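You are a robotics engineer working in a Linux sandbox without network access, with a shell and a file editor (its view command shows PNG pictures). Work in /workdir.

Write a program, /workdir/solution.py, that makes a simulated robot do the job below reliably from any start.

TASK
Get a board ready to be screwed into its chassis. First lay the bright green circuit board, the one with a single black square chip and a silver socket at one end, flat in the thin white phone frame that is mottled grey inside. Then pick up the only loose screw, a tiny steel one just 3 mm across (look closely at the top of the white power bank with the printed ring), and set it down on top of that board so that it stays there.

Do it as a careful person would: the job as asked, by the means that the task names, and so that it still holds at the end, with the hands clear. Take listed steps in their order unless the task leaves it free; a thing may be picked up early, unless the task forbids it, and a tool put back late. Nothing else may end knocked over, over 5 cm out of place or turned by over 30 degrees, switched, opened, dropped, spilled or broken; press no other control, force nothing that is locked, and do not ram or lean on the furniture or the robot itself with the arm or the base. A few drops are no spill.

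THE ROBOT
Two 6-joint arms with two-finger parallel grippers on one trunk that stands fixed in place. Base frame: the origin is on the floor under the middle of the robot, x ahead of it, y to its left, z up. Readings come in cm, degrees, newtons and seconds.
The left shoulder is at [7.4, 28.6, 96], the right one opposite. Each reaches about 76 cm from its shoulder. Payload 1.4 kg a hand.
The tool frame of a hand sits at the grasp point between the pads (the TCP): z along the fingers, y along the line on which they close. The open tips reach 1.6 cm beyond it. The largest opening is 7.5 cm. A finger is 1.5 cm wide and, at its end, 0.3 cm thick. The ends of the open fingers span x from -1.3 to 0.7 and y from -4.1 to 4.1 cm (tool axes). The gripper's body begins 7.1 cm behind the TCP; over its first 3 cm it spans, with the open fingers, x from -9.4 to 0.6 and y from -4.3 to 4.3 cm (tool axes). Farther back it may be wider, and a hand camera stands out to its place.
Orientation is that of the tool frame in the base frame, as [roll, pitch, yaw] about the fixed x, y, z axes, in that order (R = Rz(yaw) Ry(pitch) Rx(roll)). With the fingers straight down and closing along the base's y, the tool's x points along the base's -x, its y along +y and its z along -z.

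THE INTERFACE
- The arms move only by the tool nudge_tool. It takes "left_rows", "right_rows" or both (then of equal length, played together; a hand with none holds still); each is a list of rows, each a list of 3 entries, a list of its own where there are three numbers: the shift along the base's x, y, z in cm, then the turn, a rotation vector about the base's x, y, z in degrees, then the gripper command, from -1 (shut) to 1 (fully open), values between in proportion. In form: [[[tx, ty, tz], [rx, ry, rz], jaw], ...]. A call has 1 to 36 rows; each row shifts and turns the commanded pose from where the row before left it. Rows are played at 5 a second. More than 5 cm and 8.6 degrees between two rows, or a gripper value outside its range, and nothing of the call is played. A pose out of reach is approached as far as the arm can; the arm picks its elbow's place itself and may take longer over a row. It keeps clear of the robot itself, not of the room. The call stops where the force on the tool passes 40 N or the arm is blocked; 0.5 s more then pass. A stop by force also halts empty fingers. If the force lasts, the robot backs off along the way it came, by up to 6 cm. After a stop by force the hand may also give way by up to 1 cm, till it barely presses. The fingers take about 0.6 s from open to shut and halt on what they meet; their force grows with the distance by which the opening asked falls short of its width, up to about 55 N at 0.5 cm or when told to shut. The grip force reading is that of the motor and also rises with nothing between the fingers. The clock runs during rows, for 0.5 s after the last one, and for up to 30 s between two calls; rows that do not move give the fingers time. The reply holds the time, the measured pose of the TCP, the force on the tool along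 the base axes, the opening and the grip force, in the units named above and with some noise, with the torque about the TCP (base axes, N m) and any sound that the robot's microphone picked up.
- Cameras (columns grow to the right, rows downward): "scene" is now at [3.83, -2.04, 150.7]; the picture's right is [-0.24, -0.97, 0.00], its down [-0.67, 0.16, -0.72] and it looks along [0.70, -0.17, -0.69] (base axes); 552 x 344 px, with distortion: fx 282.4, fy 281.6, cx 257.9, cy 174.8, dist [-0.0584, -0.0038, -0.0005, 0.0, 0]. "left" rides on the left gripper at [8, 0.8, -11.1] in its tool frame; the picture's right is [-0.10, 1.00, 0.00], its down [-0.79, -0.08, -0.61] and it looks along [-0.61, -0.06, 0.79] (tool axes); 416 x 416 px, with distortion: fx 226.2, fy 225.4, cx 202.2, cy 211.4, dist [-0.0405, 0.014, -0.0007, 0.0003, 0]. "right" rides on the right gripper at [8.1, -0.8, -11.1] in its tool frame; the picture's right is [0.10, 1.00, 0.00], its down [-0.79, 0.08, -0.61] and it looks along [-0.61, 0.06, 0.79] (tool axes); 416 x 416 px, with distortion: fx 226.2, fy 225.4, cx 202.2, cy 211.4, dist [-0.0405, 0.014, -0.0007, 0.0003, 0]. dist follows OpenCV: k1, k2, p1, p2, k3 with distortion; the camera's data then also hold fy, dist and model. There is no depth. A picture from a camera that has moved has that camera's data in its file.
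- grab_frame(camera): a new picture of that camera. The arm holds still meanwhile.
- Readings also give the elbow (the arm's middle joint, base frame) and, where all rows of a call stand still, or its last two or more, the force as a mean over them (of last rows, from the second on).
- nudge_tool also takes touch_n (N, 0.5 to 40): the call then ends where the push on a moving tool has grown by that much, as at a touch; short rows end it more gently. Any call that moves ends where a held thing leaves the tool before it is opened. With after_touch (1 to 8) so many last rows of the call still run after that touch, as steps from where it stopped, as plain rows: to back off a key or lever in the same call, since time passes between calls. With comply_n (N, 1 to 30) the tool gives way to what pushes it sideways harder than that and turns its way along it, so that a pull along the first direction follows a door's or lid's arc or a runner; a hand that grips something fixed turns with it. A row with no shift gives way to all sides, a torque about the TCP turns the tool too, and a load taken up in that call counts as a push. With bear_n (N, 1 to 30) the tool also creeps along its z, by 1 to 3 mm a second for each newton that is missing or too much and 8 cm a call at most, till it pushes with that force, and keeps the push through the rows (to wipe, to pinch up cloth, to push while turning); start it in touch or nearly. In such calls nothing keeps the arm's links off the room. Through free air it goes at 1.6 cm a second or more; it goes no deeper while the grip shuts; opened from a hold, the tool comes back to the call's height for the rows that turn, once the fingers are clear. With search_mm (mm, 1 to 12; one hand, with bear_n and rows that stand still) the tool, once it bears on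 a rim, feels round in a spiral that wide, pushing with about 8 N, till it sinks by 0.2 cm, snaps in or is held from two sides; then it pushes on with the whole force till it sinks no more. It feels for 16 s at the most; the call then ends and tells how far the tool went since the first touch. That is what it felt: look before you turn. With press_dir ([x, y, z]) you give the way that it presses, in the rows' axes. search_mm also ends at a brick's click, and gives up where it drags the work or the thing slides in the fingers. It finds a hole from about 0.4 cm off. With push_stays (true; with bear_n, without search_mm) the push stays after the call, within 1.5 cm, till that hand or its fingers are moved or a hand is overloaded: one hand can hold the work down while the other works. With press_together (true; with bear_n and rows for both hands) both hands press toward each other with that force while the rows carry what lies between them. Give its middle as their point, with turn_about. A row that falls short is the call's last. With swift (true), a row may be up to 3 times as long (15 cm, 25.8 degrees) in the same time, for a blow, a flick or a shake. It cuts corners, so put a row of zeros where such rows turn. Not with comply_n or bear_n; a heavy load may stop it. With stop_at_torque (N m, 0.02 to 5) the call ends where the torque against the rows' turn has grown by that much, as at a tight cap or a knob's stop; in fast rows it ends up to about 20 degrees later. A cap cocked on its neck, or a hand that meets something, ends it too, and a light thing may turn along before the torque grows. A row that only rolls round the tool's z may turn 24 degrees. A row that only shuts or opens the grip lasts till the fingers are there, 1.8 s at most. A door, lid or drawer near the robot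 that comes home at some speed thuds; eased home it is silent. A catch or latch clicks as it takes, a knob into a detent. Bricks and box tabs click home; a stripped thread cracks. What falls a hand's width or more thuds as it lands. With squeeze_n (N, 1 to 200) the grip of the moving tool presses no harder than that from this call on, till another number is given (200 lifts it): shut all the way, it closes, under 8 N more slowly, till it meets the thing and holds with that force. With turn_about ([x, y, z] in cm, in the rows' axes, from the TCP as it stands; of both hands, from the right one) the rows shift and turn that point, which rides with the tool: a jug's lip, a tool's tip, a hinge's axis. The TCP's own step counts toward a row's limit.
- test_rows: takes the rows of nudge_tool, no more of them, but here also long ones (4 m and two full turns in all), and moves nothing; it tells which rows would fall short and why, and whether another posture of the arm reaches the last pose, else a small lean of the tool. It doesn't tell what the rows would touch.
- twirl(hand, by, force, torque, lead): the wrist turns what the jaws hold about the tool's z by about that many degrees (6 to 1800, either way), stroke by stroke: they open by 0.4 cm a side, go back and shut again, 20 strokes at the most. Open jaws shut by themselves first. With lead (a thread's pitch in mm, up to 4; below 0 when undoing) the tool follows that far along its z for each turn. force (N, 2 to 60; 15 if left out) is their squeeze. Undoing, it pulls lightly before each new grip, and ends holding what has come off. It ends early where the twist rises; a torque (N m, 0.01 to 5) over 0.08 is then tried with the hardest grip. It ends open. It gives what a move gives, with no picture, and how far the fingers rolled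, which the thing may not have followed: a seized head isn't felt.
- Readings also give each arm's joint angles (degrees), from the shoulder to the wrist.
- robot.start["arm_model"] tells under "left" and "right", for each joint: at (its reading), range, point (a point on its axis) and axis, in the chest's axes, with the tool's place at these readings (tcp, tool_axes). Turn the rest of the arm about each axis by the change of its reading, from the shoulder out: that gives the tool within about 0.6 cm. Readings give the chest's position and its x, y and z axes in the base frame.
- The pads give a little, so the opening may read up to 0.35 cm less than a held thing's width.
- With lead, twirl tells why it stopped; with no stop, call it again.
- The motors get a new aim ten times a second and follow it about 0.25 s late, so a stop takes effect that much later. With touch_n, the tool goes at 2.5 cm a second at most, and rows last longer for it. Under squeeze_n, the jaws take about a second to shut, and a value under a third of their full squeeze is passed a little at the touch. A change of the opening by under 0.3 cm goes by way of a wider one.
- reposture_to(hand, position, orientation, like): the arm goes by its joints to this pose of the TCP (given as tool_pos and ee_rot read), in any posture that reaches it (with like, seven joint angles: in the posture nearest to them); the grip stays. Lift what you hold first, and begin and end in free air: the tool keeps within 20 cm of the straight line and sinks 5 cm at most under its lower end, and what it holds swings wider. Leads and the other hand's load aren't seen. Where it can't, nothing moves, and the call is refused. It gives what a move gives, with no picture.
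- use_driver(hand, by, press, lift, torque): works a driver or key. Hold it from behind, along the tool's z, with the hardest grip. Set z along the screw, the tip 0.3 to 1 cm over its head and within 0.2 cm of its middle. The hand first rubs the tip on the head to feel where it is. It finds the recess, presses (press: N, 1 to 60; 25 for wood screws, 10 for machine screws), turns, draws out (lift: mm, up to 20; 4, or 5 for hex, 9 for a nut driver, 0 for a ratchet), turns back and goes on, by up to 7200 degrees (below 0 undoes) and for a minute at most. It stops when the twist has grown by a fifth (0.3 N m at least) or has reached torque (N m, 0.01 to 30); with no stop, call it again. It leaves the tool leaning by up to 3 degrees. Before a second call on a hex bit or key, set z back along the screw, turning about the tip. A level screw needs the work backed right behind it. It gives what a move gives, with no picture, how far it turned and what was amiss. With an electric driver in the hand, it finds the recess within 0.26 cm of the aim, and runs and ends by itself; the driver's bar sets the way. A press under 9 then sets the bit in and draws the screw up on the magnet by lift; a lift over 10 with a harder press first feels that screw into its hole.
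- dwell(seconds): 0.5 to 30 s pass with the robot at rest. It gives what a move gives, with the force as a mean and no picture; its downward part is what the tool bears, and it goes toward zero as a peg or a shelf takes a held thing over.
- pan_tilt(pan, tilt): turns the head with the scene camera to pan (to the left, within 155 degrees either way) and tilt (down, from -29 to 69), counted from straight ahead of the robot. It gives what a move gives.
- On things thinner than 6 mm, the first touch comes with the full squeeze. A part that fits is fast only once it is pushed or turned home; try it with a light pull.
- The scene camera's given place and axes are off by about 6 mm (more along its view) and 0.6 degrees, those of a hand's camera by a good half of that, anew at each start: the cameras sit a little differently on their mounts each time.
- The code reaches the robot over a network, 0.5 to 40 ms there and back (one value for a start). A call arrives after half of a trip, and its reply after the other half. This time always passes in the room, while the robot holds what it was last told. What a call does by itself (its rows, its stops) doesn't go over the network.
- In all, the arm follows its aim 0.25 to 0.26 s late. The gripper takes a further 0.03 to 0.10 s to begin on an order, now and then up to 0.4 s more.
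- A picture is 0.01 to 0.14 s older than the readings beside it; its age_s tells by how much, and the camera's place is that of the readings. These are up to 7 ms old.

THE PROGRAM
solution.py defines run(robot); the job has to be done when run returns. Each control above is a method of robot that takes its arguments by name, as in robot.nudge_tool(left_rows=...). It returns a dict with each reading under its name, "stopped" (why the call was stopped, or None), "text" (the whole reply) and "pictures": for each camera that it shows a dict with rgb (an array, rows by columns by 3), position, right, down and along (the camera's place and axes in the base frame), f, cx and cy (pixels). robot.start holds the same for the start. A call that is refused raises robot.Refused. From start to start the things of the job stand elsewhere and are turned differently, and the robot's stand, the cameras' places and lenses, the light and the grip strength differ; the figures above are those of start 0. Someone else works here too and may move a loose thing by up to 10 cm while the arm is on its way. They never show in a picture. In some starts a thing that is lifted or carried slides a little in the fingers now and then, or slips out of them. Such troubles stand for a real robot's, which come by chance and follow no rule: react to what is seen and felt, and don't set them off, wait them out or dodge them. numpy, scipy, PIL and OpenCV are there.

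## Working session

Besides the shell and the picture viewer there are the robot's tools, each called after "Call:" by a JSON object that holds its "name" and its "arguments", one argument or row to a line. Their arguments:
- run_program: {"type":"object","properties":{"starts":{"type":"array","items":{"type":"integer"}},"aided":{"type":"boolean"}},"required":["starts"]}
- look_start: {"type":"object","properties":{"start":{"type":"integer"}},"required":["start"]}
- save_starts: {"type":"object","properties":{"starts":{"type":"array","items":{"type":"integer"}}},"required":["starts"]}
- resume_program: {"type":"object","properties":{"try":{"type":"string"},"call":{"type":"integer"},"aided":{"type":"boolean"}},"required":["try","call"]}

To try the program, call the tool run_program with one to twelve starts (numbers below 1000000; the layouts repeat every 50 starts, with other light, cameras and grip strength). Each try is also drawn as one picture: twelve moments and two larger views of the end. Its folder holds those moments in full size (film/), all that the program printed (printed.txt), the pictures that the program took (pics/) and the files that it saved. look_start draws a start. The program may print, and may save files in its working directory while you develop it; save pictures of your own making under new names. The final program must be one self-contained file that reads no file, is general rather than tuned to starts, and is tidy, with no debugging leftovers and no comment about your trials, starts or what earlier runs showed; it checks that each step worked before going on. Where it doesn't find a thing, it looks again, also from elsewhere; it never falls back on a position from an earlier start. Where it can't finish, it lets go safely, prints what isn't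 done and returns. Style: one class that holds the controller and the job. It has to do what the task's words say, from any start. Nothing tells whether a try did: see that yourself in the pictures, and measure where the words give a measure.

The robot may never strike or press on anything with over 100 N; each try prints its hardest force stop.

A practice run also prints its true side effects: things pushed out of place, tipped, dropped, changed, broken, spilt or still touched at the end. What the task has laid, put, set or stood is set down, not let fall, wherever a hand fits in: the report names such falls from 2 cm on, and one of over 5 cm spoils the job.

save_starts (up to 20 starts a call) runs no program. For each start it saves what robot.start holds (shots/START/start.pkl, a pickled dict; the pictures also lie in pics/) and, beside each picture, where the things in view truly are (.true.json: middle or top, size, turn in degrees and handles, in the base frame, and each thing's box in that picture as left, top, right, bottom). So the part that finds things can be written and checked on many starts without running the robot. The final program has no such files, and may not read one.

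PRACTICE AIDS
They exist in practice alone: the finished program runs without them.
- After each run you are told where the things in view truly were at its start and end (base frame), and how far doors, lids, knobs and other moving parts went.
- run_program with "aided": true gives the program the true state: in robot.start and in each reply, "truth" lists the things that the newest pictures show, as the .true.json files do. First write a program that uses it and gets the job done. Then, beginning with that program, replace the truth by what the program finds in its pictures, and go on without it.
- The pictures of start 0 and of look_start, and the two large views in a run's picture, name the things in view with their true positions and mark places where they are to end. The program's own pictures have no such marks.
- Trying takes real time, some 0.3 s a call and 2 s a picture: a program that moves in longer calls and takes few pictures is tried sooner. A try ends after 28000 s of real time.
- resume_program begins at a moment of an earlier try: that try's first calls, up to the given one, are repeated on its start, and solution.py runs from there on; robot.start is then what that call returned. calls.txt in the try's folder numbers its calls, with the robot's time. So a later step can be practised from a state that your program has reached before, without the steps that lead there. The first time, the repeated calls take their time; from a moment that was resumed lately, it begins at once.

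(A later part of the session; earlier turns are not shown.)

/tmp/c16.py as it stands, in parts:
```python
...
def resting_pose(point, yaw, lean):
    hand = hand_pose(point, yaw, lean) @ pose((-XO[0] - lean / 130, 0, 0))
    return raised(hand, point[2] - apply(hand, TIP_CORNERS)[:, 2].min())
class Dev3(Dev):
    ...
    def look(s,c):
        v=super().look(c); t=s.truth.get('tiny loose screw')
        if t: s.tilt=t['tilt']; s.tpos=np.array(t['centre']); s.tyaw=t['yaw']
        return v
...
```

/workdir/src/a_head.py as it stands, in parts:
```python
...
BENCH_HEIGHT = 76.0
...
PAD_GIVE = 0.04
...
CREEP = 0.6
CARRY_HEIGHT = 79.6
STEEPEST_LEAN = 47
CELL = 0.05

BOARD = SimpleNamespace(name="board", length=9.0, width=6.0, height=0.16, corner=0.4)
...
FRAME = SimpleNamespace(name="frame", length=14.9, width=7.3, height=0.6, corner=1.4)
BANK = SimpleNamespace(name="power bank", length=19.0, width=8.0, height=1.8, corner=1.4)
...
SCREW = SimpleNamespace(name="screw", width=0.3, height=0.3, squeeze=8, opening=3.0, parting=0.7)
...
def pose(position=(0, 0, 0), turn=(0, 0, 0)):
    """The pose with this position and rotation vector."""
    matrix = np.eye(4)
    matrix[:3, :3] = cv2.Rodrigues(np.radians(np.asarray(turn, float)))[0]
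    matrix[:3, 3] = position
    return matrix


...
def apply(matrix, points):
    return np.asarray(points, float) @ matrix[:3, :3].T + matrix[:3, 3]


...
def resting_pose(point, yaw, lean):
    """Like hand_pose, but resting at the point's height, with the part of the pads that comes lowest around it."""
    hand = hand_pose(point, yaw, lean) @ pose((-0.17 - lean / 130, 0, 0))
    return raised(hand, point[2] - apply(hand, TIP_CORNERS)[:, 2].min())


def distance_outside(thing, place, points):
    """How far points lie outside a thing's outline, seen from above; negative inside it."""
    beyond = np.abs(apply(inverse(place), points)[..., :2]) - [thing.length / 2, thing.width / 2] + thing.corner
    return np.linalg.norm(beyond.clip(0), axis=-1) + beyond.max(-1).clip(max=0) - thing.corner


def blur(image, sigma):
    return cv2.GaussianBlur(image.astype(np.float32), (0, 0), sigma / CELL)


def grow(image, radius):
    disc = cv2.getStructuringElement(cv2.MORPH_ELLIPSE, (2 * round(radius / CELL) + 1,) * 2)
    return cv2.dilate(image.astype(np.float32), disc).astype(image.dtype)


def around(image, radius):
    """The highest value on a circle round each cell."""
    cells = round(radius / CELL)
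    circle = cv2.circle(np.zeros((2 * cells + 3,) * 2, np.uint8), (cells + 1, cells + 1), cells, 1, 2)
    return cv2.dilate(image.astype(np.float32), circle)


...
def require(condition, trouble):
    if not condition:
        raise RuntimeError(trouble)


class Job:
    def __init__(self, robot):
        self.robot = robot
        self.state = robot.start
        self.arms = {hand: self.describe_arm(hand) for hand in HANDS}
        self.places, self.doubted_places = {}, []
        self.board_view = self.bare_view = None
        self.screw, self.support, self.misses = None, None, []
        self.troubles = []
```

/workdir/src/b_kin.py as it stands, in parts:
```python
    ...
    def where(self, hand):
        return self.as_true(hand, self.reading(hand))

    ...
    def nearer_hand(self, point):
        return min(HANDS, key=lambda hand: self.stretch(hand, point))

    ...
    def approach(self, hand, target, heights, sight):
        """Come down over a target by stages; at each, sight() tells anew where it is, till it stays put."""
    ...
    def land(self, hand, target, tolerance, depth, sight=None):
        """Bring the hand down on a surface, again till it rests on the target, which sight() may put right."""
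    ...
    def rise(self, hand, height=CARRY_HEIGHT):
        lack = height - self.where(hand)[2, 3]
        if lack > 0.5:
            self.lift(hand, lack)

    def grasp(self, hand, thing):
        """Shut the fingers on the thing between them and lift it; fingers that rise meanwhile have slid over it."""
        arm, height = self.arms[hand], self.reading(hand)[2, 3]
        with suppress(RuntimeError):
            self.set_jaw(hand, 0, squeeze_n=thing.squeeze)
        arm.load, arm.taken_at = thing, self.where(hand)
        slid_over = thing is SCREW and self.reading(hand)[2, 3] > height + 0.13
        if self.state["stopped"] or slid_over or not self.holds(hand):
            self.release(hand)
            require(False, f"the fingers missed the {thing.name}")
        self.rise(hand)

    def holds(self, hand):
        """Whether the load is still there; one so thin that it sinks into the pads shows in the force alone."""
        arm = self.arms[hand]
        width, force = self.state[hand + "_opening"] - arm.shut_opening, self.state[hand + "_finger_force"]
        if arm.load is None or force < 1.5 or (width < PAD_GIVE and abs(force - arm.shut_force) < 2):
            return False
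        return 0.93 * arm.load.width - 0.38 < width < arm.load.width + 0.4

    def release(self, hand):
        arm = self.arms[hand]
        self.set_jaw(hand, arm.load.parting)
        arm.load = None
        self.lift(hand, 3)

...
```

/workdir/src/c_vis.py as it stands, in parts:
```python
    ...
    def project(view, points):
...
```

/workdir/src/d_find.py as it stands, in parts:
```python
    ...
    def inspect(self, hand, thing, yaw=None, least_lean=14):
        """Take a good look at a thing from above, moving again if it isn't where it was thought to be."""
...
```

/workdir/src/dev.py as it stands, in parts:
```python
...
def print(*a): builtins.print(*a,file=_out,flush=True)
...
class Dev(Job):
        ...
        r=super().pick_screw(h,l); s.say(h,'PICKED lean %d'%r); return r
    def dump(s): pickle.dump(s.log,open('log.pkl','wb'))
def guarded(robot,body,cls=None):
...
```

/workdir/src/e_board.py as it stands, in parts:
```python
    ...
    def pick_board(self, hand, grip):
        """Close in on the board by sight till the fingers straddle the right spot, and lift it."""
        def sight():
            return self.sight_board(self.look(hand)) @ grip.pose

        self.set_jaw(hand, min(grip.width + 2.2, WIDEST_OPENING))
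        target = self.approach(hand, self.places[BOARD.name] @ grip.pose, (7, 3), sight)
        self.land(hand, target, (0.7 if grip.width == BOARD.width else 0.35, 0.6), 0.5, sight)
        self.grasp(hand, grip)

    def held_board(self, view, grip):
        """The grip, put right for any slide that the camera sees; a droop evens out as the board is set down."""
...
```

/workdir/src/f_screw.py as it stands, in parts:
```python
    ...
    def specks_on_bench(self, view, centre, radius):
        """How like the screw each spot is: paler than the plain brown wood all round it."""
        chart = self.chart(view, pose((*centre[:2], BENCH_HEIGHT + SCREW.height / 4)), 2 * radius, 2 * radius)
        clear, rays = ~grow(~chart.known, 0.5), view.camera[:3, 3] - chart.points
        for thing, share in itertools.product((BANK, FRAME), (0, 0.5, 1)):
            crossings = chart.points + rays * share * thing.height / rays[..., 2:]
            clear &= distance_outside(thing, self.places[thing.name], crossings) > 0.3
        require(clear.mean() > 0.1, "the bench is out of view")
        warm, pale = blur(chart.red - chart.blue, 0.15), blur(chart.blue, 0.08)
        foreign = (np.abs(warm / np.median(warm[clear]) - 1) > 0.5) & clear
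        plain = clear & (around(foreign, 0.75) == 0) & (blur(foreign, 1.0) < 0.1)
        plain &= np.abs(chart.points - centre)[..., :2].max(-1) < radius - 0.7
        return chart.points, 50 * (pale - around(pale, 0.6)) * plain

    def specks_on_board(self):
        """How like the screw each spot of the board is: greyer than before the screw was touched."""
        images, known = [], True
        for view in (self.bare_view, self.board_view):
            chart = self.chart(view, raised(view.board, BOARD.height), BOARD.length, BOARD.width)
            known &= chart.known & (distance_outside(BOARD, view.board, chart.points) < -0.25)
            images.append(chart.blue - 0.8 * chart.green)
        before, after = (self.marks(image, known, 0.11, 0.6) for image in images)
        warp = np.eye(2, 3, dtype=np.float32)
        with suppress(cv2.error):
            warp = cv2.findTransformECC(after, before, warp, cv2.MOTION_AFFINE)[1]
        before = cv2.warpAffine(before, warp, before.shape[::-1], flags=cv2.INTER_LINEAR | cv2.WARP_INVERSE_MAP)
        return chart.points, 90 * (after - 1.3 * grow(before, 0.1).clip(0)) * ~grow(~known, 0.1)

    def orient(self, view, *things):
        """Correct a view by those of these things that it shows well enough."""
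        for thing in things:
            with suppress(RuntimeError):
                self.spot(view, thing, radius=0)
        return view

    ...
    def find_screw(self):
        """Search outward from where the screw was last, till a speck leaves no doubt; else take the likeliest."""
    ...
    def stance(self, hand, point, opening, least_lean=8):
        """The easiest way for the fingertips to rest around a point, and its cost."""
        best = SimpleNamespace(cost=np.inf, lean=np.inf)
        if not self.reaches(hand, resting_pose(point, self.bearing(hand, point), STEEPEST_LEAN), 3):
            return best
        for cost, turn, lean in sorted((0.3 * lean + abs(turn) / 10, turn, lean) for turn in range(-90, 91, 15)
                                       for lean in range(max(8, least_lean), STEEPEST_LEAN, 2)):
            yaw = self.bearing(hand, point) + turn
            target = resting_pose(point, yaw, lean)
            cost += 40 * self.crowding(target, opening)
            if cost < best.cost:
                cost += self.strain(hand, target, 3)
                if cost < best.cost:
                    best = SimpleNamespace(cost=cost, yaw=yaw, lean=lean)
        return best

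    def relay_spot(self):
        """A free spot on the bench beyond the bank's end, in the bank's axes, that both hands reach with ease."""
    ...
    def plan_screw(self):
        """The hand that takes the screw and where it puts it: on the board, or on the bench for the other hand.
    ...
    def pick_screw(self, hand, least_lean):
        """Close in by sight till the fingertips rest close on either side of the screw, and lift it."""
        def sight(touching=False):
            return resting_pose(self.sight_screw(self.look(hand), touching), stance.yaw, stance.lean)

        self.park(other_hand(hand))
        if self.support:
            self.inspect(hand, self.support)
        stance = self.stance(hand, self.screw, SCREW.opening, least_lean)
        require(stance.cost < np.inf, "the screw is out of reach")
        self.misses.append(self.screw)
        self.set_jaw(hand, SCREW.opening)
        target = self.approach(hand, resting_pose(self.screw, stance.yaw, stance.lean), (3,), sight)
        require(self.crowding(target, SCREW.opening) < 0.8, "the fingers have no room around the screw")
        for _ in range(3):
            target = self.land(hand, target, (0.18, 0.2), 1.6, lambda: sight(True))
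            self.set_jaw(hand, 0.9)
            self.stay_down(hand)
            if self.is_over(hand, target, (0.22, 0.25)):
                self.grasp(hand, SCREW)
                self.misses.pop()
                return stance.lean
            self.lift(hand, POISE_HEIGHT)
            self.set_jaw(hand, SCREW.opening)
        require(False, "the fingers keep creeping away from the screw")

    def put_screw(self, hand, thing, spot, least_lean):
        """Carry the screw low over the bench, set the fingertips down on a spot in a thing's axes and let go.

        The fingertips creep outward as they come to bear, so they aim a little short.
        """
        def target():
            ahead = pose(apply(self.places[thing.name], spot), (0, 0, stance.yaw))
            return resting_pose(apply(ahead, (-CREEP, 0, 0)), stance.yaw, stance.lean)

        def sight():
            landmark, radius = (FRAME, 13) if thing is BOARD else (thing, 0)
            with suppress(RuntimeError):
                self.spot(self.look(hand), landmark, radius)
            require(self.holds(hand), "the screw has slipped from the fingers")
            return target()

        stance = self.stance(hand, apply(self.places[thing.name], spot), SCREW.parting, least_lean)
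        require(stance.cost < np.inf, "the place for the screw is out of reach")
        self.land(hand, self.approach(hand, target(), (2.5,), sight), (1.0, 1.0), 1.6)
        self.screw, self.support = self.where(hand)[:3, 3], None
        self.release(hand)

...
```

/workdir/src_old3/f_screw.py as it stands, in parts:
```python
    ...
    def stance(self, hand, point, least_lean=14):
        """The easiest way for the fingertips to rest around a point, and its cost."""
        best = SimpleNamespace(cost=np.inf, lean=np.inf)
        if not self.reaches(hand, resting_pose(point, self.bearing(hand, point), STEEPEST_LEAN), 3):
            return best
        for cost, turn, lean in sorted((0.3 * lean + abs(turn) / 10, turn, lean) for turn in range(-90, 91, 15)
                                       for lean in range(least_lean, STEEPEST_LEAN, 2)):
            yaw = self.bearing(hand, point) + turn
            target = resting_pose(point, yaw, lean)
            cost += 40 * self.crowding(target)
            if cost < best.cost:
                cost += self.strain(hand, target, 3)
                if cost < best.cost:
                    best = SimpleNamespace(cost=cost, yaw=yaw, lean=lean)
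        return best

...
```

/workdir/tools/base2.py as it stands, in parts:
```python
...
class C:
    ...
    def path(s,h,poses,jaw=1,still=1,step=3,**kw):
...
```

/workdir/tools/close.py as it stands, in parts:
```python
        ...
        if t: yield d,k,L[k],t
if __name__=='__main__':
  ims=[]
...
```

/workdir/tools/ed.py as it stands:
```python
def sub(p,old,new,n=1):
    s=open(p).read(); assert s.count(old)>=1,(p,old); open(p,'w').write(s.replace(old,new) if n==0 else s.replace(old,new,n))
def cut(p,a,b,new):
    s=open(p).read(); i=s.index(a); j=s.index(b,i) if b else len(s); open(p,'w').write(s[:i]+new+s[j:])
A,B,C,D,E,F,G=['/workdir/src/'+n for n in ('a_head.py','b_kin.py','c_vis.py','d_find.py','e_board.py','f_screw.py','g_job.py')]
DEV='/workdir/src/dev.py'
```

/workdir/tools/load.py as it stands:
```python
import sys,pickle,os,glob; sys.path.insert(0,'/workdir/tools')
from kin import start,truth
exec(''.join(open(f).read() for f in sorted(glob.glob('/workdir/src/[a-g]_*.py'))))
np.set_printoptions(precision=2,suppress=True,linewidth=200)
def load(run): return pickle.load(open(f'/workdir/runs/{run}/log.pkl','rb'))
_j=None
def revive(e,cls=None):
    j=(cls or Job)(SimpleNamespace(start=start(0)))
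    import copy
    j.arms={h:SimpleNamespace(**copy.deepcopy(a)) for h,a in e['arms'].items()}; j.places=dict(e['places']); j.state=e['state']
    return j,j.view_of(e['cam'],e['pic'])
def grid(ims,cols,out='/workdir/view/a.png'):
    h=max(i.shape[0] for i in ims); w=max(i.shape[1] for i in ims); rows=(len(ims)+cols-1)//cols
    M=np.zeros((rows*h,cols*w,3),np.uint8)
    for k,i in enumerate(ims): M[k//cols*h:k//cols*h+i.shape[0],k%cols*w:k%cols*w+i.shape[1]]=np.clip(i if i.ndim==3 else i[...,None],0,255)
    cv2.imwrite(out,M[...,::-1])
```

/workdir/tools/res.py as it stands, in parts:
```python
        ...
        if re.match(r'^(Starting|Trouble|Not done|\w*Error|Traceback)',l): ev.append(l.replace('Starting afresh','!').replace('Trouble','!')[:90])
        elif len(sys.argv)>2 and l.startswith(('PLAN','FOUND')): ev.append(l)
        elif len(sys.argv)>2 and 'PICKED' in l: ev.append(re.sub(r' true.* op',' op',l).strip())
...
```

```bash
cd /workdir && head -8 runs/047_start63/out.txt | cut -c1-160; cat > /tmp/k4.py <<'E'
import sys; sys.path.insert(0,'/workdir/tools')
from load import *
ims=[]
def crop(run,k,P=None,r=24,z=6):
    L=load(run); j,v=revive(L[k]); P=apply(v.hand,[[.3,0,0]]) if P is None else np.array([P],float)
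    c=j.project(v,P)[0].round().astype(int); im=np.pad(v.rgb,((r,r),(r,r),(0,0)))[c[1]:c[1]+2*r,c[0]:c[0]+2*r]
    im=cv2.resize(255*(im/im.max())**.8,(288,288),interpolation=cv2.INTER_CUBIC); cv2.putText(im,run+'#%d'%k,(2,12),0,.42,(255,255,0),1); ims.append(im)
if __name__=='__main__':
    crop('047_start63',30); crop('047_start63',31); crop('047_start63',24); crop('047_start63',32,[48,16.3,77.9],50)
    crop('046_start13',23,[43.2,-18.8,76.1]); crop('046_start13',24,[43.4,-18.7,76.1]); crop('046_start13',24,[43.4,-18.7,76.1],120);crop('046_start13',17,[43.4,0,76.1],120)
    grid(ims,4)
E
python3 /tmp/k4.py
```

```text
    jaw 0.0 l true [32.2   8.48 92.36] lag [-0.03 -0.02  0.  ] [-0.  -0.   0.1] F [0.23, -0.16, -0.14] op 0.01 0.0  5.7
    jaw 7.5 l true [32.24  8.51 92.37] lag [0.01 0.01 0.01] [-0.  -0.   0.1] F [0.41, -0.26, 0.15] op 7.47 0.0  7.3
    jaw 0.0 r true [ 31.33 -27.74  92.23] lag [0.01 0.   0.01] [-0.  0. -0.] F [-0.16, -0.2, -0.06] op 0.0 9.1  13.1
    jaw 7.5 r true [ 31.33 -27.76  92.23] lag [ 0.01 -0.02  0.01] [-0.  0. -0.] F [-0.18, -0.12, 0.14] op 7.48 0.0  14.6
  look#0 scene t=22 board[48.6, -29.5, 76.3]/-152.0/0
survey {'power bank': (array([47.4, 15.9, 76. ]), 91), 'frame': (array([66.25, -6.2 , 76.  ]), 88), 'board': (array([ 48.2 , -29.15,  76.  ]), -151)}
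  look#1 left t=27 board[48.6, -29.5, 76.3]/-152.0/0
    spot power bank [48.55 14.39 76.  ] 90.6 err [ 3.28 -0.47  0.   -0.24] q [19.9 29.  91.4 42.8 95.9 19.7]Traceback (most recent call last):
  File "/tmp/k4.py", line 10, in <module>
    crop('046_start13',23,[43.2,-18.8,76.1]); crop('046_start13',24,[43.4,-18.7,76.1]); crop('046_start13',24,[43.4,-18.7,76.1],120);crop('046_start13',17,[43.4,0,76.1],120)
                                                                                                                                     ~~~~^^^^^^^^^^^^^^^^^^^^^^^^^^^^^^^^^^^^
  File "/tmp/k4.py", line 7, in crop
    im=cv2.resize(255*(im/im.max())**.8,(288,288),interpolation=cv2.INTER_CUBIC); cv2.putText(im,run+'#%d'%k,(2,12),0,.42,(255,255,0),1); ims.append(im)
                          ~~~~~~^^
    return umr_maximum(a, axis, None, out, keepdims, initial, where)
ValueError: zero-size array to reduction operation maximum which has no identity
```

View /workdir/view/a.png

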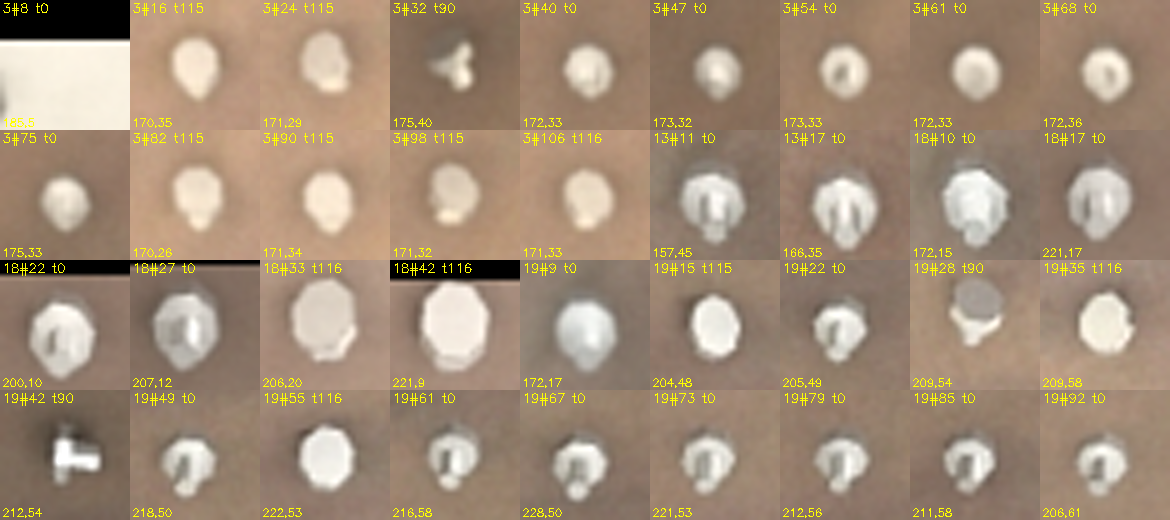

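```bash
cd /workdir && sed -i "s/;crop('046_start13',17,\[43.4,0,76.1\],120)//" /tmp/k4.py && python3 /tmp/k4.py; grep -n "look#4[0-9]" runs/047_start63/out.txt | grep screw | cut -c1-150 | head -3; ls runs/047_start63/pics | tail -3
```

```text
271_left.png
273_left.json
273_left.png
```

View /workdir/view/a.png

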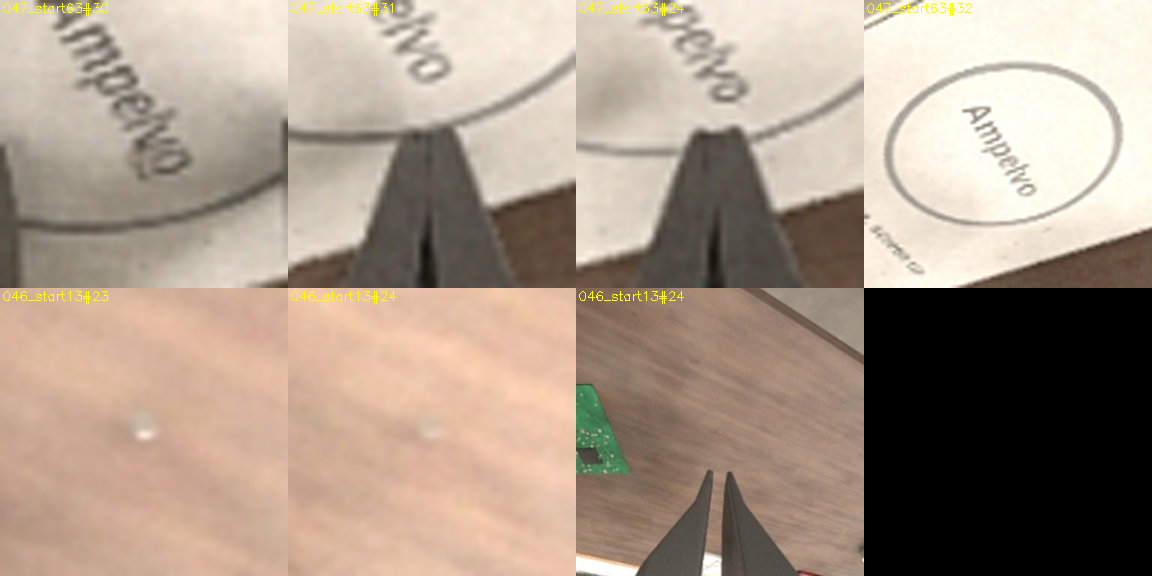

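```bash
cd /workdir && grep -n "squeeze" /tmp/t*.py /tmp/c*.py src_old[1-4]/*.py | cut -c1-210 | head -30; grep -n "set_jaw" /tmp/t*.py | cut -c1-200 | head -20
```

```text
/tmp/t10.py:35:        try: j.set_jaw(h,0,squeeze_n=8)
/tmp/t11.py:21:            j.set_jaw(h,.9); d1=D(); o=j.state[h+'_opening']; j.set_jaw(h,0,squeeze_n=8)
/tmp/t12.py:14:                z1=j.reading(h); j.set_jaw(h,.9); j.set_jaw(h,0,squeeze_n=8); R.append(apply(inverse(z1),j.reading(h)[:3,3])); j.set_jaw(h,3)
/tmp/t14.py:46:        try: j.set_jaw(h,0,squeeze_n=sq)
/tmp/t4.py:28:        if mode==0: j.set_jaw(h,0,squeeze_n=4)
/tmp/t4.py:29:        if mode==1: j.set_jaw(h,0,squeeze_n=1.5); g(); j.set_jaw(h,0,squeeze_n=6)
/tmp/t4.py:30:        if mode==2: j.set_jaw(h,0.45,squeeze_n=200); g(); j.set_jaw(h,0.06)
/tmp/t4.py:32:            rows=[[[0,0,0],[0,0,0],2*o/7.5-1] for o in np.linspace(.85,.04,14)]; j.state=j.robot.nudge_tool(left_rows=rows,squeeze_n=200); a.jaw=rows[-1][2]
/tmp/t6.py:36:        j.set_jaw(h,3,squeeze_n=200)
/tmp/t6.py:45:        else: j.set_jaw(h,0,squeeze_n=8); g()
/tmp/t7.py:8:            j.set_jaw(h,.9,squeeze_n=200); j.set_jaw(h,o); R.append(G())
/tmp/common.py:60:        j.set_jaw(h,0,squeeze_n=SQ); j.say(h,'shut'); j.look(h); j.tell('loose screw')
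src_old2/a_head.py:33:SCREW = SimpleNamespace(name="screw", width=0.3, height=0.3, squeeze=8, lift=1.5)
src_old2/b_kin.py:207:        self.set_jaw(hand, 0, squeeze_n=thing.squeeze)
src_old2/e_board.py:14:            return SimpleNamespace(name=BOARD.name, squeeze=15, lift=3, pose=hand, width=width, cost=cost)
src_old2/g_job.py:8:            self.set_jaw(hand, 0, squeeze_n=SCREW.squeeze)
src_old3/a_head.py:34:SCREW = SimpleNamespace(name="screw", width=0.3, height=0.3, squeeze=8, opening=3.0)
src_old3/b_kin.py:215:        self.set_jaw(hand, 0, squeeze_n=thing.squeeze)
src_old3/e_board.py:14:            return SimpleNamespace(name=BOARD.name, squeeze=15, pose=hand, width=width, cost=cost)
src_old3/g_job.py:8:            self.set_jaw(hand, 0, squeeze_n=SCREW.squeeze)
src_old4/a_head.py:35:SCREW = SimpleNamespace(name="screw", width=0.3, height=0.3, squeeze=8, opening=3.0, parting=0.7)
src_old4/b_kin.py:227:        self.set_jaw(hand, 0, squeeze_n=thing.squeeze)
src_old4/e_board.py:14:            return SimpleNamespace(name=BOARD.name, squeeze=15, pose=hand, width=width, parting=width + 1.4, cost=cost)
src_old4/g_job.py:8:            self.set_jaw(hand, 0, squeeze_n=SCREW.squeeze)
/tmp/t10.py:31:        j.set_jaw(h,3); j.tilts.clear()
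/tmp/t10.py:34:        j.set_jaw(h,.9); z1=j.reading(h)
/tmp/t10.py:35:        try: j.set_jaw(h,0,squeeze_n=8)
/tmp/t10.py:45:        w2=j.where(h)[:3,3]; j.screw=np.r_[w2[:2],76]; a.load=SCREW; j.release(h); j.set_jaw(h,3)
/tmp/t10.py:56:        j.set_jaw(h,1.5); a.load=None; j.rise(h); j.find_screw(); j.park(other_hand(h))
/tmp/t11.py:7:        T=resting_pose(P,j.bearing(h,P),lean); j.set_jaw(h,3); j.travel(h,j.above(h,T,3))
/tmp/t11.py:21:            j.set_jaw(h,.9); d1=D(); o=j.state[h+'_opening']; j.set_jaw(h,0,squeeze_n=8)
/tmp/t11.py:22:            print('SHUT',h[0],'up %.2f'%(z1-z0)[2,3],k,d1,o,D()); j.lift(h,1.2); j.set_jaw(h,3)
/tmp/t12.py:7:        T=resting_pose(P,j.bearing(h,P),lean); j.set_jaw(h,3); j.travel(h,j.above(h,T,3))
/tmp/t12.py:14:                z1=j.reading(h); j.set_jaw(h,.9); j.set_jaw(h,0,squeeze_n=8); R.append(apply(inverse(z1),j.reading(h)[:3,3])); j.set_jaw(h,3)
/tmp/t13.py:11:    def set_jaw(s,h,o,**k):
/tmp/t13.py:12:        try: super().set_jaw(h,o,**k)
/tmp/t13.py:20:    j.tilt=None; j.set_jaw(h,3)
/tmp/t14.py:13:    j.tilt=j.tpos=None; j.set_jaw(h,3)
/tmp/t14.py:39:        j.set_jaw(h,3); T=j.approach(h,rp(j.screw,yaw,lean,x),(3,),sight)
/tmp/t14.py:41:            T=j.land(h,T,(.15,.15),.8,lambda:sight(True)); j.set_jaw(h,.9)
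/tmp/t14.py:43:            j.lift(h,1.2); j.set_jaw(h,3)
/tmp/t14.py:46:        try: j.set_jaw(h,0,squeeze_n=sq)
/tmp/t15.py:16:    def set_jaw(s,h,o,**k):
/tmp/t15.py:17:        try: super().set_jaw(h,o,**k)
```

```bash
cd /workdir && sed -n 20,40p /tmp/t4.py | cut -c1-220; sed -n 36,50p /tmp/t6.py | cut -c1-220; cat /tmp/t7.py | cut -c1-200; for d in runs/*; do if grep -q "mode==2" $d/solution.py 2>/dev/null; then echo $d; grep -hiE "mode|CYCLE" $d/out.txt | cut -c1-170 | head -9; fi; done 2>/dev/null | head -60
```

```text
            if touching:
                low=apply(v.hand,TIP_CORNERS)[:,2].min(); loc=np.r_[apply(inverse(v.hand),np.r_[S[:2],low+.15])[:2],low-S[2]]
            return resting_pose(S,yaw,lean)@pose((dx,0,0))
        j.set_jaw(h,4)
        T=j.approach(h,resting_pose(S,yaw,lean),(3,),sight)
        j.land(h,T,(0.3,0.6),0.8,lambda:sight(True))
        j.set_jaw(h,0.9); mode=n%4; R=[]; t0=j.state['clock']
        g=lambda:R.append((j.state['left_opening'],j.state['left_finger_force']))
        if mode==0: j.set_jaw(h,0,squeeze_n=4)
        if mode==1: j.set_jaw(h,0,squeeze_n=1.5); g(); j.set_jaw(h,0,squeeze_n=6)
        if mode==2: j.set_jaw(h,0.45,squeeze_n=200); g(); j.set_jaw(h,0.06)
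        if mode==3:
            rows=[[[0,0,0],[0,0,0],2*o/7.5-1] for o in np.linspace(.85,.04,14)]; j.state=j.robot.nudge_tool(left_rows=rows,squeeze_n=200); a.jaw=rows[-1][2]
        g(); F=j.state['left_ft_force']; dt=j.state['clock']-t0
        try:
            j.lift(h,1.5); g(); 
            P=c+[rng.uniform(-1,1),rng.uniform(-1,4),0]; l2=easy(P,lean)
            T=resting_pose(P,j.bearing(h,P),l2); j.travel(h,raised(T,2))
            j.land(h,T,(1,1),0.8); g()
        except RuntimeError as e: print('SLIP',e)
        w=j.where(h)[:3,3]; j.set_jaw(h,1.7); j.lift(h,3); j.screw=np.r_[w[:2],77.8]
        j.set_jaw(h,3,squeeze_n=200)
        T=j.approach(h,resting_pose(S,yaw,lean),(3,),sight); t0=tr(j) or t
        j.land(h,T,(0.2,0.4),0.8,lambda:sight(True)); R=[]; sup=j.support and 'bank' or 'wood'; idx=len(j.log)-1
        g=lambda:R.append((j.state['left_opening'],j.state['left_finger_force']))
        j.set_jaw(h,0.9); g()
        if gentle:
            for o in (.24,.16,.08):
                j.set_jaw(h,o); g()
                if R[-1][1]>4: break
        else: j.set_jaw(h,0,squeeze_n=8); g()
        slip=''; l2=None
        try:
            a.load=SCREW; j.rise(h); g()
            P=apply(j.places['power bank'],(0,0,1.8))+[rng.uniform(-1.3,1.3),rng.uniform(5.3,6.8),0]; l2=lean+int(rng.choice([0,20,40])); l2=min(l2,46)
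            while j.strain(h,resting_pose(P,j.bearing(h,P),l2),3)>2 and l2<46: l2+=2
def body(j):
    j.get_ready(); j.survey(); h='right' if j.places['power bank'][1,3]<12.5 else 'left'; a=j.arms[h]
    rng=np.random.default_rng(int(j.places['board'][0,3]*100))
    G=lambda:'%.2f/%.0f'%(j.state[h+'_opening'],j.state[h+'_finger_force'])
    for o in (.24,.2,.17,.14,.11):
        R=[]
        for k in range(4):
            j.set_jaw(h,.9,squeeze_n=200); j.set_jaw(h,o); R.append(G())
        print('AIR',h,o,*R)
    j.set_jaw(h,7.5); j.find_screw(); j.inspect(h,BANK)
    for n in range(18):
      try:
        lean=[6,18,30,38][n%4]; S=j.screw.copy()
        while lean<47 and j.strain(h,resting_pose(S,j.bearing(h,S),lean),3)>2: lean+=2
        yaw=j.bearing(h,S); loc=None; dx=-rng.uniform(-.15,.25)
        def sight(touching=False):
            nonlocal S,loc
            v=j.look(h); S=j.sight_screw(v,touching)
            if touching:
                low=apply(v.hand,TIP_CORNERS)[:,2].min(); loc=np.r_[apply(inverse(v.hand),np.r_[S[:2],low+.15])[:2],low-S[2]]
            return resting_pose(S,yaw,lean)@pose((dx,0,0))
        j.set_jaw(h,3)
        T=j.approach(h,resting_pose(S,yaw,lean),(3,),sight)
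        j.land(h,T,(0.25,0.4),0.8,lambda:sight(True)); R=[]; idx=len(j.log)-1; z0=j.reading(h)
        for press in (0,.7,.7):
            j.set_jaw(h,.9)
            if press: j.play(h,[j.swung(h,a.aim,-press)],speed=2.5)
            j.set_jaw(h,.21); R.append(G()+'(%.2f %.2f %.2f)'%tuple(apply(inverse(z0),j.reading(h)[:3,3])))
        held=j.state[h+'_finger_force']>2.5
        j.look(h)
        if held and n>=7:
            a.load=SCREW; j.rise(h); R.append('up '+G()); j.look(h)
            P=apply(j.places['power bank'],(0,0,1.8))+[rng.uniform(-1.3,1.3),rng.uniform(5.3,6.8) if h=='left' else rng.uniform(-1.8,-.8),0]; l2=min(lean+int(rng.choice([0,20,40])),46)
            while j.strain(h,resting_pose(P,j.bearing(h,P),l2),3)>2 and l2<46: l2+=2
            T=resting_pose(P,j.bearing(h,P),l2); j.travel(h,raised(T,2)); j.land(h,T,(1,1),0.8); R.append('put %d '%l2+G())
            j.screw=np.r_[j.where(h)[:2,3],77.8]; a.load=None
        else: j.play(h,[j.swung(h,a.aim,1.4)],speed=2.5)
        j.set_jaw(h,1.7); j.lift(h,3); t=j.truth.get('tiny loose screw')
        print('CYCLE',h[0],'lean',lean,'loc',loc,'#%d'%idx,*R,t and t['tilt'])
      except RuntimeError as e:
        print('TROUBLE',e); a.load=None; j.rise(h); j.set_jaw(h,3); j.find_screw(); j.inspect(h,BANK)
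        if j.support is not BANK: break
    j.withdraw()
def run(robot): guarded(robot,body)
runs/027_start14
CYCLE lean 8 loc [ 0.02 -0.13  0.2 ] mode 0 [(0.29, 7.4), (0.29, 6.4), (0.29, 6.6)] Fz 4 dt 1.6 moved 1.4 off 0.3 tilt 0
CYCLE lean 16 loc [ 0.08 -0.1   0.23] mode 1 [(0.0, 51.9), (0.0, 52.4), (0.0, 52.0), (0.0, 52.9)] Fz 3 dt 2.5 moved 0.2 off 0.4 tilt 0
CYCLE lean 24 loc [ 0.36 -0.04  0.11] mode 2 [(0.42, 0.0), (0.17, 56.2), (0.17, 56.3), (0.17, 56.2)] Fz 3 dt 2.7 moved 0.8 off 0.3 tilt 0
CYCLE lean 8 loc [ 0.18 -0.07  0.38] mode 3 [(0.0, 43.1), (0.0, 43.7), (0.0, 43.0)] Fz 2 dt 3.8 moved 2.6 off 2.6 tilt 90
runs/027_start34
CYCLE lean 8 loc [ 0.37 -0.07  0.21] mode 0 [(0.0, 41.5), (0.0, 42.5), (0.0, 42.3)] Fz 2 dt 1.3 moved 0.6 off 1.5 tilt 0
CYCLE lean 16 loc [ 0.2  -0.    0.13] mode 1 [(0.0, 51.9), (0.0, 52.2), (0.0, 52.4), (0.0, 52.4)] Fz 1 dt 2.5 moved 2.6 off 0.4 tilt 0
CYCLE lean 24 loc [0.55 0.04 0.15] mode 2 [(0.38, 0.2), (0.0, 58.8), (0.0, 58.2), (0.0, 58.1)] Fz 3 dt 2.5 moved 1.2 off 0.5 tilt 0
CYCLE lean 8 loc [0.02 0.03 0.22] mode 3 [(0.0, 58.5), (0.0, 58.6), (0.0, 58.3)] Fz 1 dt 3.6 moved 0.4 off 0.4 tilt 0
CYCLE lean 16 loc [0.43 0.13 0.12] mode 0 [(0.0, 48.2), (0.0, 48.4), (0.0, 48.5)] Fz 3 dt 1.4 moved 2.1 off 0.3 tilt 0
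CYCLE lean 24 loc [0.54 0.05 0.11] mode 1 [(0.28, 6.2), (0.28, 5.9), (0.28, 6.6), (0.28, 5.9)] Fz 2 dt 3.0 moved 3.3 off 0.6 tilt 0
CYCLE lean 8 loc [0.3  0.07 0.12] mode 2 [(0.45, 0.2), (0.17, 58.9), (0.17, 59.1), (0.17, 58.6)] Fz 2 dt 2.7 moved 3.6 off 0.3 tilt 0
CYCLE lean 16 loc [ 0.05 -0.03  0.13] mode 3 [(0.0, 45.5), (0.0, 45.6), (0.0, 45.4)] Fz 3 dt 3.7 moved 0.8 off 1.4 tilt 116
runs/027_start84
CYCLE lean 8 loc [ 0.   -0.05  0.5 ] mode 0 [(0.0, 29.7), (0.0, 29.7), (0.0, 29.5)] Fz 3 dt 1.3 moved 0.7 off 7.6 tilt 0
CYCLE lean 16 loc [0.1  0.01 0.48] mode 1 [(0.0, 58.5), (0.0, 58.6), (0.0, 58.5), (0.0, 58.8)] Fz 2 dt 2.5 moved 4.6 off 0.1 tilt 0
CYCLE lean 24 loc [ 0.13 -0.    0.14] mode 2 [(0.43, 0.0), (0.0, 45.8), (0.0, 45.7), (0.0, 44.9)] Fz 3 dt 2.7 moved 0.4 off 1.1 tilt 0
CYCLE lean 8 loc [ 0.15 -0.02  0.38] mode 3 [(0.0, 55.2), (0.0, 55.5), (0.0, 55.8)] Fz 2 dt 4.0 moved 0.7 off 0.2 tilt 0
CYCLE lean 16 loc [ 0.59 -0.16  0.14] mode 0 [(0.26, 7.4), (0.26, 7.4), (0.26, 7.2)] Fz 1 dt 2.0 moved 1.4 off 0.5 tilt 0
CYCLE lean 24 loc [ 0.05 -0.08  0.13] mode 1 [(0.0, 45.0), (0.0, 45.3), (0.0, 45.2), (0.0, 44.7)] Fz 2 dt 2.5 moved 0.4 off 1.6 tilt 0
CYCLE lean 8 loc [0.38 0.16 0.36] mode 2 [(0.48, 0.0), (0.17, 59.4), (0.17, 59.3), (0.17, 59.2)] Fz 2 dt 2.3 moved 0.4 off 0.4 tilt 0
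CYCLE lean 16 loc [0.36 0.19 0.14] mode 3 [(0.0, 58.2), (0.0, 58.8), (0.0, 58.1)] Fz 2 dt 4.6 moved 3.8 off 0.4 tilt 0
CYCLE lean 24 loc [ 0.3  -0.02  0.1 ] mode 0 [(0.0, 48.1), (0.0, 48.6), (0.0, 48.1)] Fz 4 dt 1.4 moved 1.4 off 0.2 tilt 0
runs/027_start9
CYCLE lean 8 loc [ 0.04 -0.05  0.36] mode 0 [(0.0, 52.0), (0.0, 52.1), (0.0, 51.8)] Fz 2 dt 1.6 moved 2.0 off 0.4 tilt 0
CYCLE lean 16 loc [ 0.27 -0.01  0.3 ] mode 1 [(0.0, 43.2), (0.0, 42.7), (0.0, 42.5), (0.0, 42.6)] Fz 1 dt 2.5 moved 1.5 off 0.3 tilt 0
CYCLE lean 24 loc [ 0.36 -0.04  0.16] mode 2 [(0.38, 0.0), (0.0, 51.8), (0.0, 52.0), (0.0, 51.9)] Fz 2 dt 2.5 moved 3.1 off 0.3 tilt 0
CYCLE lean 8 loc [ 0.18 -0.01  0.34] mode 3 [(0.0, 51.9), (0.0, 52.2), (0.0, 51.4)] Fz 2 dt 4.9 moved 2.8 off 0.4 tilt 0
CYCLE lean 16 loc [0.2  0.03 0.16] mode 0 [(0.0, 43.2), (0.0, 42.4), (0.0, 42.5)] Fz 1 dt 1.4 moved 2.7 off 0.3 tilt 0
CYCLE lean 24 loc [ 0.54 -0.01  0.18] mode 1 [(0.0, 43.3), (0.0, 43.6), (0.0, 43.9), (0.0, 43.6)] Fz 2 dt 2.5 moved 2.0 off 0.3 tilt 0
CYCLE lean 8 loc [0.18 0.06 0.3 ] mode 2 [(0.41, 0.2), (0.0, 51.7), (0.0, 52.3), (0.0, 52.0)] Fz 1 dt 2.9 moved 3.0 off 0.3 tilt 0
CYCLE lean 16 loc [ 0.23 -0.09  0.18] mode 3 [(0.18, 51.5), (0.18, 52.6), (0.18, 51.5)] Fz 3 dt 4.0 moved 2.9 off 0.3 tilt 115
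CYCLE lean 24 loc [0.32 0.18 0.19] mode 0 [(0.0, 39.6), (0.0, 39.7), (0.0, 39.7)] Fz 2 dt 1.1 moved 0.9 off 2.2 tilt 0
```

```bash
cd /workdir && cat > /tmp/ws.py <<'E'
import sys; sys.path.insert(0,'/workdir/tools')
from load import *
import re
def variants(self,view,centre,radius,fs):
        chart = self.chart(view, pose((*centre[:2], BENCH_HEIGHT + SCREW.height / 4)), 2 * radius, 2 * radius)
        clear, rays = ~grow(~chart.known, 0.5), view.camera[:3, 3] - chart.points
        for thing, share in itertools.product((BANK, FRAME), (0, 0.5, 1)):
            crossings = chart.points + rays * share * thing.height / rays[..., 2:]
            clear &= distance_outside(thing, self.places[thing.name], crossings) > 0.3
        require(clear.mean() > 0.1, "the bench is out of view")
        warm = blur(chart.red - chart.blue, 0.15)
        foreign = (np.abs(warm / np.median(warm[clear]) - 1) > 0.5) & clear
        plain = clear & (around(foreign, 0.75) == 0) & (blur(foreign, 1.0) < 0.1)
        plain &= np.abs(chart.points - centre)[..., :2].max(-1) < radius - 0.7
        out=[]
        for f in fs:
            pale=f(chart); out.append(50 * (pale - around(pale, 0.6)) * plain)
        return chart.points,out
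FS=[lambda c:blur(c.blue,.08),lambda c:blur(c.blue-.5*c.red,.09),lambda c:blur(c.blue-.8*c.red,.1),lambda c:blur(c.blue-c.red,.11),lambda c:blur((c.blue+c.green)/2-.8*c.red,.1)]
R=[]
for run in sys.argv[1:]:
  for d in sorted(glob.glob(f'/workdir/runs/{run}_*')):
    o=open(d+'/out.txt').read().splitlines(); L=load(d.split('/')[-1]); k=None; n=0
    for l in o:
        m=re.search(r'look#(\d+)',l)
        if m: k=int(m[1])
        if 'specks wood' in l:
            t=L[k]['truth'].get('tiny loose screw')
            if not t or t['centre'][2]>76.3: continue
            n+=1
            if t['tilt']==0 and n%5: continue
            j,v=revive(L[k]); j.support=None; j.orient(v,BANK,FRAME); c=np.array(t['centre'])
            try: P,S=variants(j,v,c,7.5,FS)
            except RuntimeError: continue
            near=np.linalg.norm((P-c)[...,:2],axis=-1)<1.5
            R.append([t['tilt'],np.linalg.norm(v.camera[:3,3]-c)]+[x for s in S for x in (s[near].max(),s[~near].max())])
R=np.array(R); np.save('/tmp/ws.npy',R)
for name,m in (('up',R[:,0]==0),('lying',R[:,0]>0)):
    print(name,m.sum())
    for i in range(len(FS)):
        a,b=R[m,2+2*i],R[m,3+2*i]; print('  ',i,'signal',np.percentile(a,[2,10,25,50]),'noise',np.percentile(b,[50,90,99]),'ratio',np.percentile(a/b,[2,10,25,50]))
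E
time python3 /tmp/ws.py 044 046 047
```

```text
up 52
   0 signal [ 2.57  7.76 12.58 17.76] noise [1.76 2.09 8.05] ratio [ 1.5   5.08  7.35 10.45]
   1 signal [ 2.88  7.39  9.7  12.5 ] noise [0.97 1.35 5.97] ratio [ 3.13  5.94  9.56 12.67]
   2 signal [3.88 6.53 7.55 9.  ] noise [0.89 1.15 4.83] ratio [ 3.77  6.92  8.51 10.32]
   3 signal [3.48 4.99 5.66 6.18] noise [0.94 1.16 4.02] ratio [3.39 4.78 5.87 6.78]
   4 signal [3.39 5.24 6.23 7.77] noise [0.84 1.01 3.86] ratio [3.95 5.54 7.25 8.89]
lying 128
   0 signal [ 1.41  7.88 11.09 17.49] noise [ 1.69  2.59 12.25] ratio [0.48 3.67 6.84 9.49]
   1 signal [ 1.67  6.67  8.48 11.64] noise [0.94 1.58 9.46] ratio [ 0.72  5.23  7.72 11.9 ]
   2 signal [1.52 5.54 6.56 7.91] noise [0.84 1.25 7.48] ratio [0.58 4.55 7.52 9.19]
   3 signal [0.04 4.03 4.47 5.32] noise [0.89 1.22 4.03] ratio [0.05 2.67 5.   5.99]
   4 signal [1.13 4.78 5.51 6.92] noise [0.84 1.11 6.27] ratio [0.7  4.14 6.33 8.21]
real	0m39.050s
user	0m37.753s
sys	0m0.883s
```

```bash
cd /workdir && python3 -c "
import numpy as np; np.set_printoptions(precision=1,suppress=True,linewidth=200)
R=np.load('/tmp/ws.npy'); print(R[(R[:,2]<7)|(R[:,5]>2.5)])"
```

```text
[[116.   17.6   6.9   1.3   5.8   0.9   5.2   0.6   4.5   0.9   4.1   0.6]
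 [116.   22.1   2.3   1.5   3.4   0.8   4.1   0.8   4.    0.6   3.    0.7]
 [116.   29.6   5.    1.    4.4   0.6   3.9   0.8   3.5   0.8   3.    0.4]
 [116.   25.4   1.7   3.4   3.5   4.    4.4   4.6   4.2   4.8   3.4   3.5]
 [116.   18.2  -0.    1.   -0.    0.9  -0.    0.6  -0.    0.7  -0.    0.5]
 [116.   32.5   2.1   2.3   2.5   2.8   2.7   3.    2.8   3.    1.9   2. ]
 [116.   21.2   3.    1.2   3.1   1.1   3.6   0.8   0.    0.9   2.8   0.5]
 [116.   18.4   0.    0.9   0.    0.7   0.    0.7   0.    0.9   0.    0.4]
 [116.   90.9   1.1   2.3   0.6   1.2   0.1   0.7   0.1   0.9   0.3   0.6]
 [  0.   14.7   3.8   2.    5.5   1.2   6.5   0.9   5.7   1.1   5.3   0.9]
 [  0.   19.9   0.4  13.2   0.4   9.7   0.8   7.8   1.5   6.5   0.8   6.3]
 [116.   17.9   8.9   6.3   7.9   5.5   5.9   4.9   4.4   3.6   4.9   3.8]
 [116.   16.7  10.   10.5   8.2   8.5   6.2   6.2   4.1   4.1   5.2   5.3]
 [116.   14.9  18.8  12.   12.4   8.6   7.7   5.5   4.    2.6   6.9   5. ]
 [116.   15.1  16.2  12.3  12.    9.8   9.2   8.    4.5   3.9   7.7   6.7]
 [116.   15.1  16.7  15.7  11.7  11.3   8.6   8.3   4.1   3.9   7.6   7.3]
 [  0.   14.9   2.5   1.7   2.8   0.9   3.9   0.9   3.8   1.1   3.4   0.9]
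 [  0.   15.2   5.4   1.6   5.4   1.2   5.8   0.9   5.    1.3   4.8   1. ]]
```

```bash
cd /workdir && python3 - <<'E'
exec(open('tools/ed.py').read())
sub(A,"-0.17 - lean / 130","-0.13 - lean / 130")
sub(A,"STEEPEST_LEAN = 47\n","STEEPEST_LEAN = 47\nSHANK_LEAN = 14\n")
sub(B,"        self.troubles = []\n","        self.poor_grips, self.troubles = [], []\n") if 'self.troubles = []' in open(B).read() else sub(A,"        self.troubles = []\n","        self.poor_grips, self.troubles = [], []\n")
sub(B,'''"""Shut the fingers on the thing between them and lift it; fingers that rise meanwhile have slid over it."""''','''"""Shut the fingers on the thing between them; fingers that rise meanwhile have slid over it."""''')
sub(B,'''the fingers missed the {thing.name}")
        self.rise(hand)
''','''the fingers missed the {thing.name}")
''')
sub(B,'''    def holds(self, hand):''','''    def grip_reading(self, hand):
        return self.state[hand + "_opening"] - self.arms[hand].shut_opening, self.state[hand + "_finger_force"]

    def holds(self, hand):''')
sub(B,'''width, force = self.state[hand + "_opening"] - arm.shut_opening, self.state[hand + "_finger_force"]
        if''','''width, force = self.grip_reading(hand)
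        if''')
sub(E,'''        self.grasp(hand, grip)
''','''        self.grasp(hand, grip)
        self.rise(hand)
''')
sub(F,'''warm, pale = blur(chart.red - chart.blue, 0.15), blur(chart.blue, 0.08)''','''warm, grey = blur(chart.red - chart.blue, 0.15), blur(chart.blue - 0.8 * chart.red, 0.1)''')
sub(F,'''50 * (pale - around(pale, 0.6)) * plain''','''90 * (grey - around(grey, 0.6)) * plain''')
sub(F,'''paler than the plain brown wood''','''greyer than the plain brown wood''')
sub(F,'''        return chart.points, 90 * (after - 1.3''','''        weight = 90 + 45 * np.exp(-np.linalg.norm((chart.points - self.screw)[..., :2], axis=-1) ** 2 / 4)
        return chart.points, weight * (after - 1.3''')
sub(F,'''greyer than before the screw was touched."""''','''greyer than before, above all where the screw was last."""''')
sub(F,"range(max(8, least_lean), STEEPEST_LEAN, 2)","range(least_lean, STEEPEST_LEAN, 2)")
sub(F,"on either side of the screw, and lift it.","on either side of the screw, and grip it.")
cut(F,"    def put_screw(",None,'''    def holds_shank(self, hand):
        """Whether the fingers have a firm hold on the screw's shank, as they can only while it stands on its head."""
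        width, force = self.grip_reading(hand)
        return width < SCREW.width / 2 and (width > PAD_GIVE or force > 30)

    def put_screw(self, hand, thing, spot, least_lean):
        """Carry the screw low over the bench, set the fingertips down on a spot in a thing's axes and let go.

        The fingertips creep outward as they come to bear, so they aim a little short.
        """
        def target():
            ahead = pose(apply(self.places[thing.name], spot), (0, 0, stance.yaw))
            return resting_pose(apply(ahead, (-CREEP, 0, 0)), stance.yaw, stance.lean)

        def sight():
            with suppress(RuntimeError):
                self.spot(self.look(hand), landmark, radius)
            require(self.holds(hand), "the screw has slipped from the fingers")
            return target()

        landmark, radius = (FRAME, 13) if thing is BOARD else (thing, 0)
        stance = self.stance(hand, apply(self.places[thing.name], spot), SCREW.parting, least_lean)
        require(stance.cost < np.inf, "the place for the screw is out of reach")
        try:
            self.rise(hand)
            self.land(hand, self.approach(hand, target(), (2.5,), sight), (1.0, 1.0), 1.6)
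        finally:
            self.screw, self.support = self.where(hand)[:3, 3], landmark
        self.release(hand)

    def stand_screw_up(self):
        """Turn a screw that lies on its side onto its head by leaning the hand, one way and the other by turns."""
        self.find_screw()
        hand = self.nearer_hand(self.screw)
        before, after = (STEEPEST_LEAN - 3, 0) if sum(self.poor_grips) % 2 else (0, STEEPEST_LEAN - 1)
        self.pick_screw(hand, before)
        self.put_screw(hand, BANK, self.relay_spot(), after)

    def move_screw(self):
        """Carry the screw on once the grip is good; two poor grips in a row tell that it lies on its side."""
        hand, thing, spot, lean = self.plan_screw()
        if thing is BOARD and hand != self.board_view.name:
            self.inspect(hand, FRAME)
        self.bare_view = self.bare_view or self.board_view
        lean = self.pick_screw(hand, max(SHANK_LEAN, lean - 32))
        self.poor_grips.append(not self.holds_shank(hand))
        if self.poor_grips[-1] and sum(self.poor_grips) + len(self.troubles) < 10:
            self.release(hand)
            if sum(self.poor_grips[-2:]) == 2:
                self.stand_screw_up()
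        else:
            self.put_screw(hand, thing, spot, lean - 4)

    def set_screw(self):
        for _ in range(14):
            self.find_screw()
            if self.support is BOARD:
                return
            self.move_screw()
        require(False, "the screw keeps ending up elsewhere")
''')
sub(DEV,"    def dump(s)","    def stand_screw_up(s):\n        print('STANDUP',sum(s.poor_grips)); super().stand_screw_up()\n    def dump(s)")
sub('/workdir/tools/res.py',"l.startswith(('PLAN','FOUND'))","l.startswith(('STANDUP','TOSS','STATE'))")
E
grep -n "taken_at\|self.screw" src/g_job.py src/b_kin.py
```

```text
src/g_job.py:17:                self.travel(hand, self.above(hand, arm.taken_at, 3))
src/g_job.py:18:                self.land(hand, arm.taken_at, (1.5, 1.5), 0.1)
src/b_kin.py:15:            mount_shift=np.zeros(3), errors=[], load=None, taken_at=None, touched_at=0.0,
src/b_kin.py:246:        arm.load, arm.taken_at = thing, self.where(hand)
```

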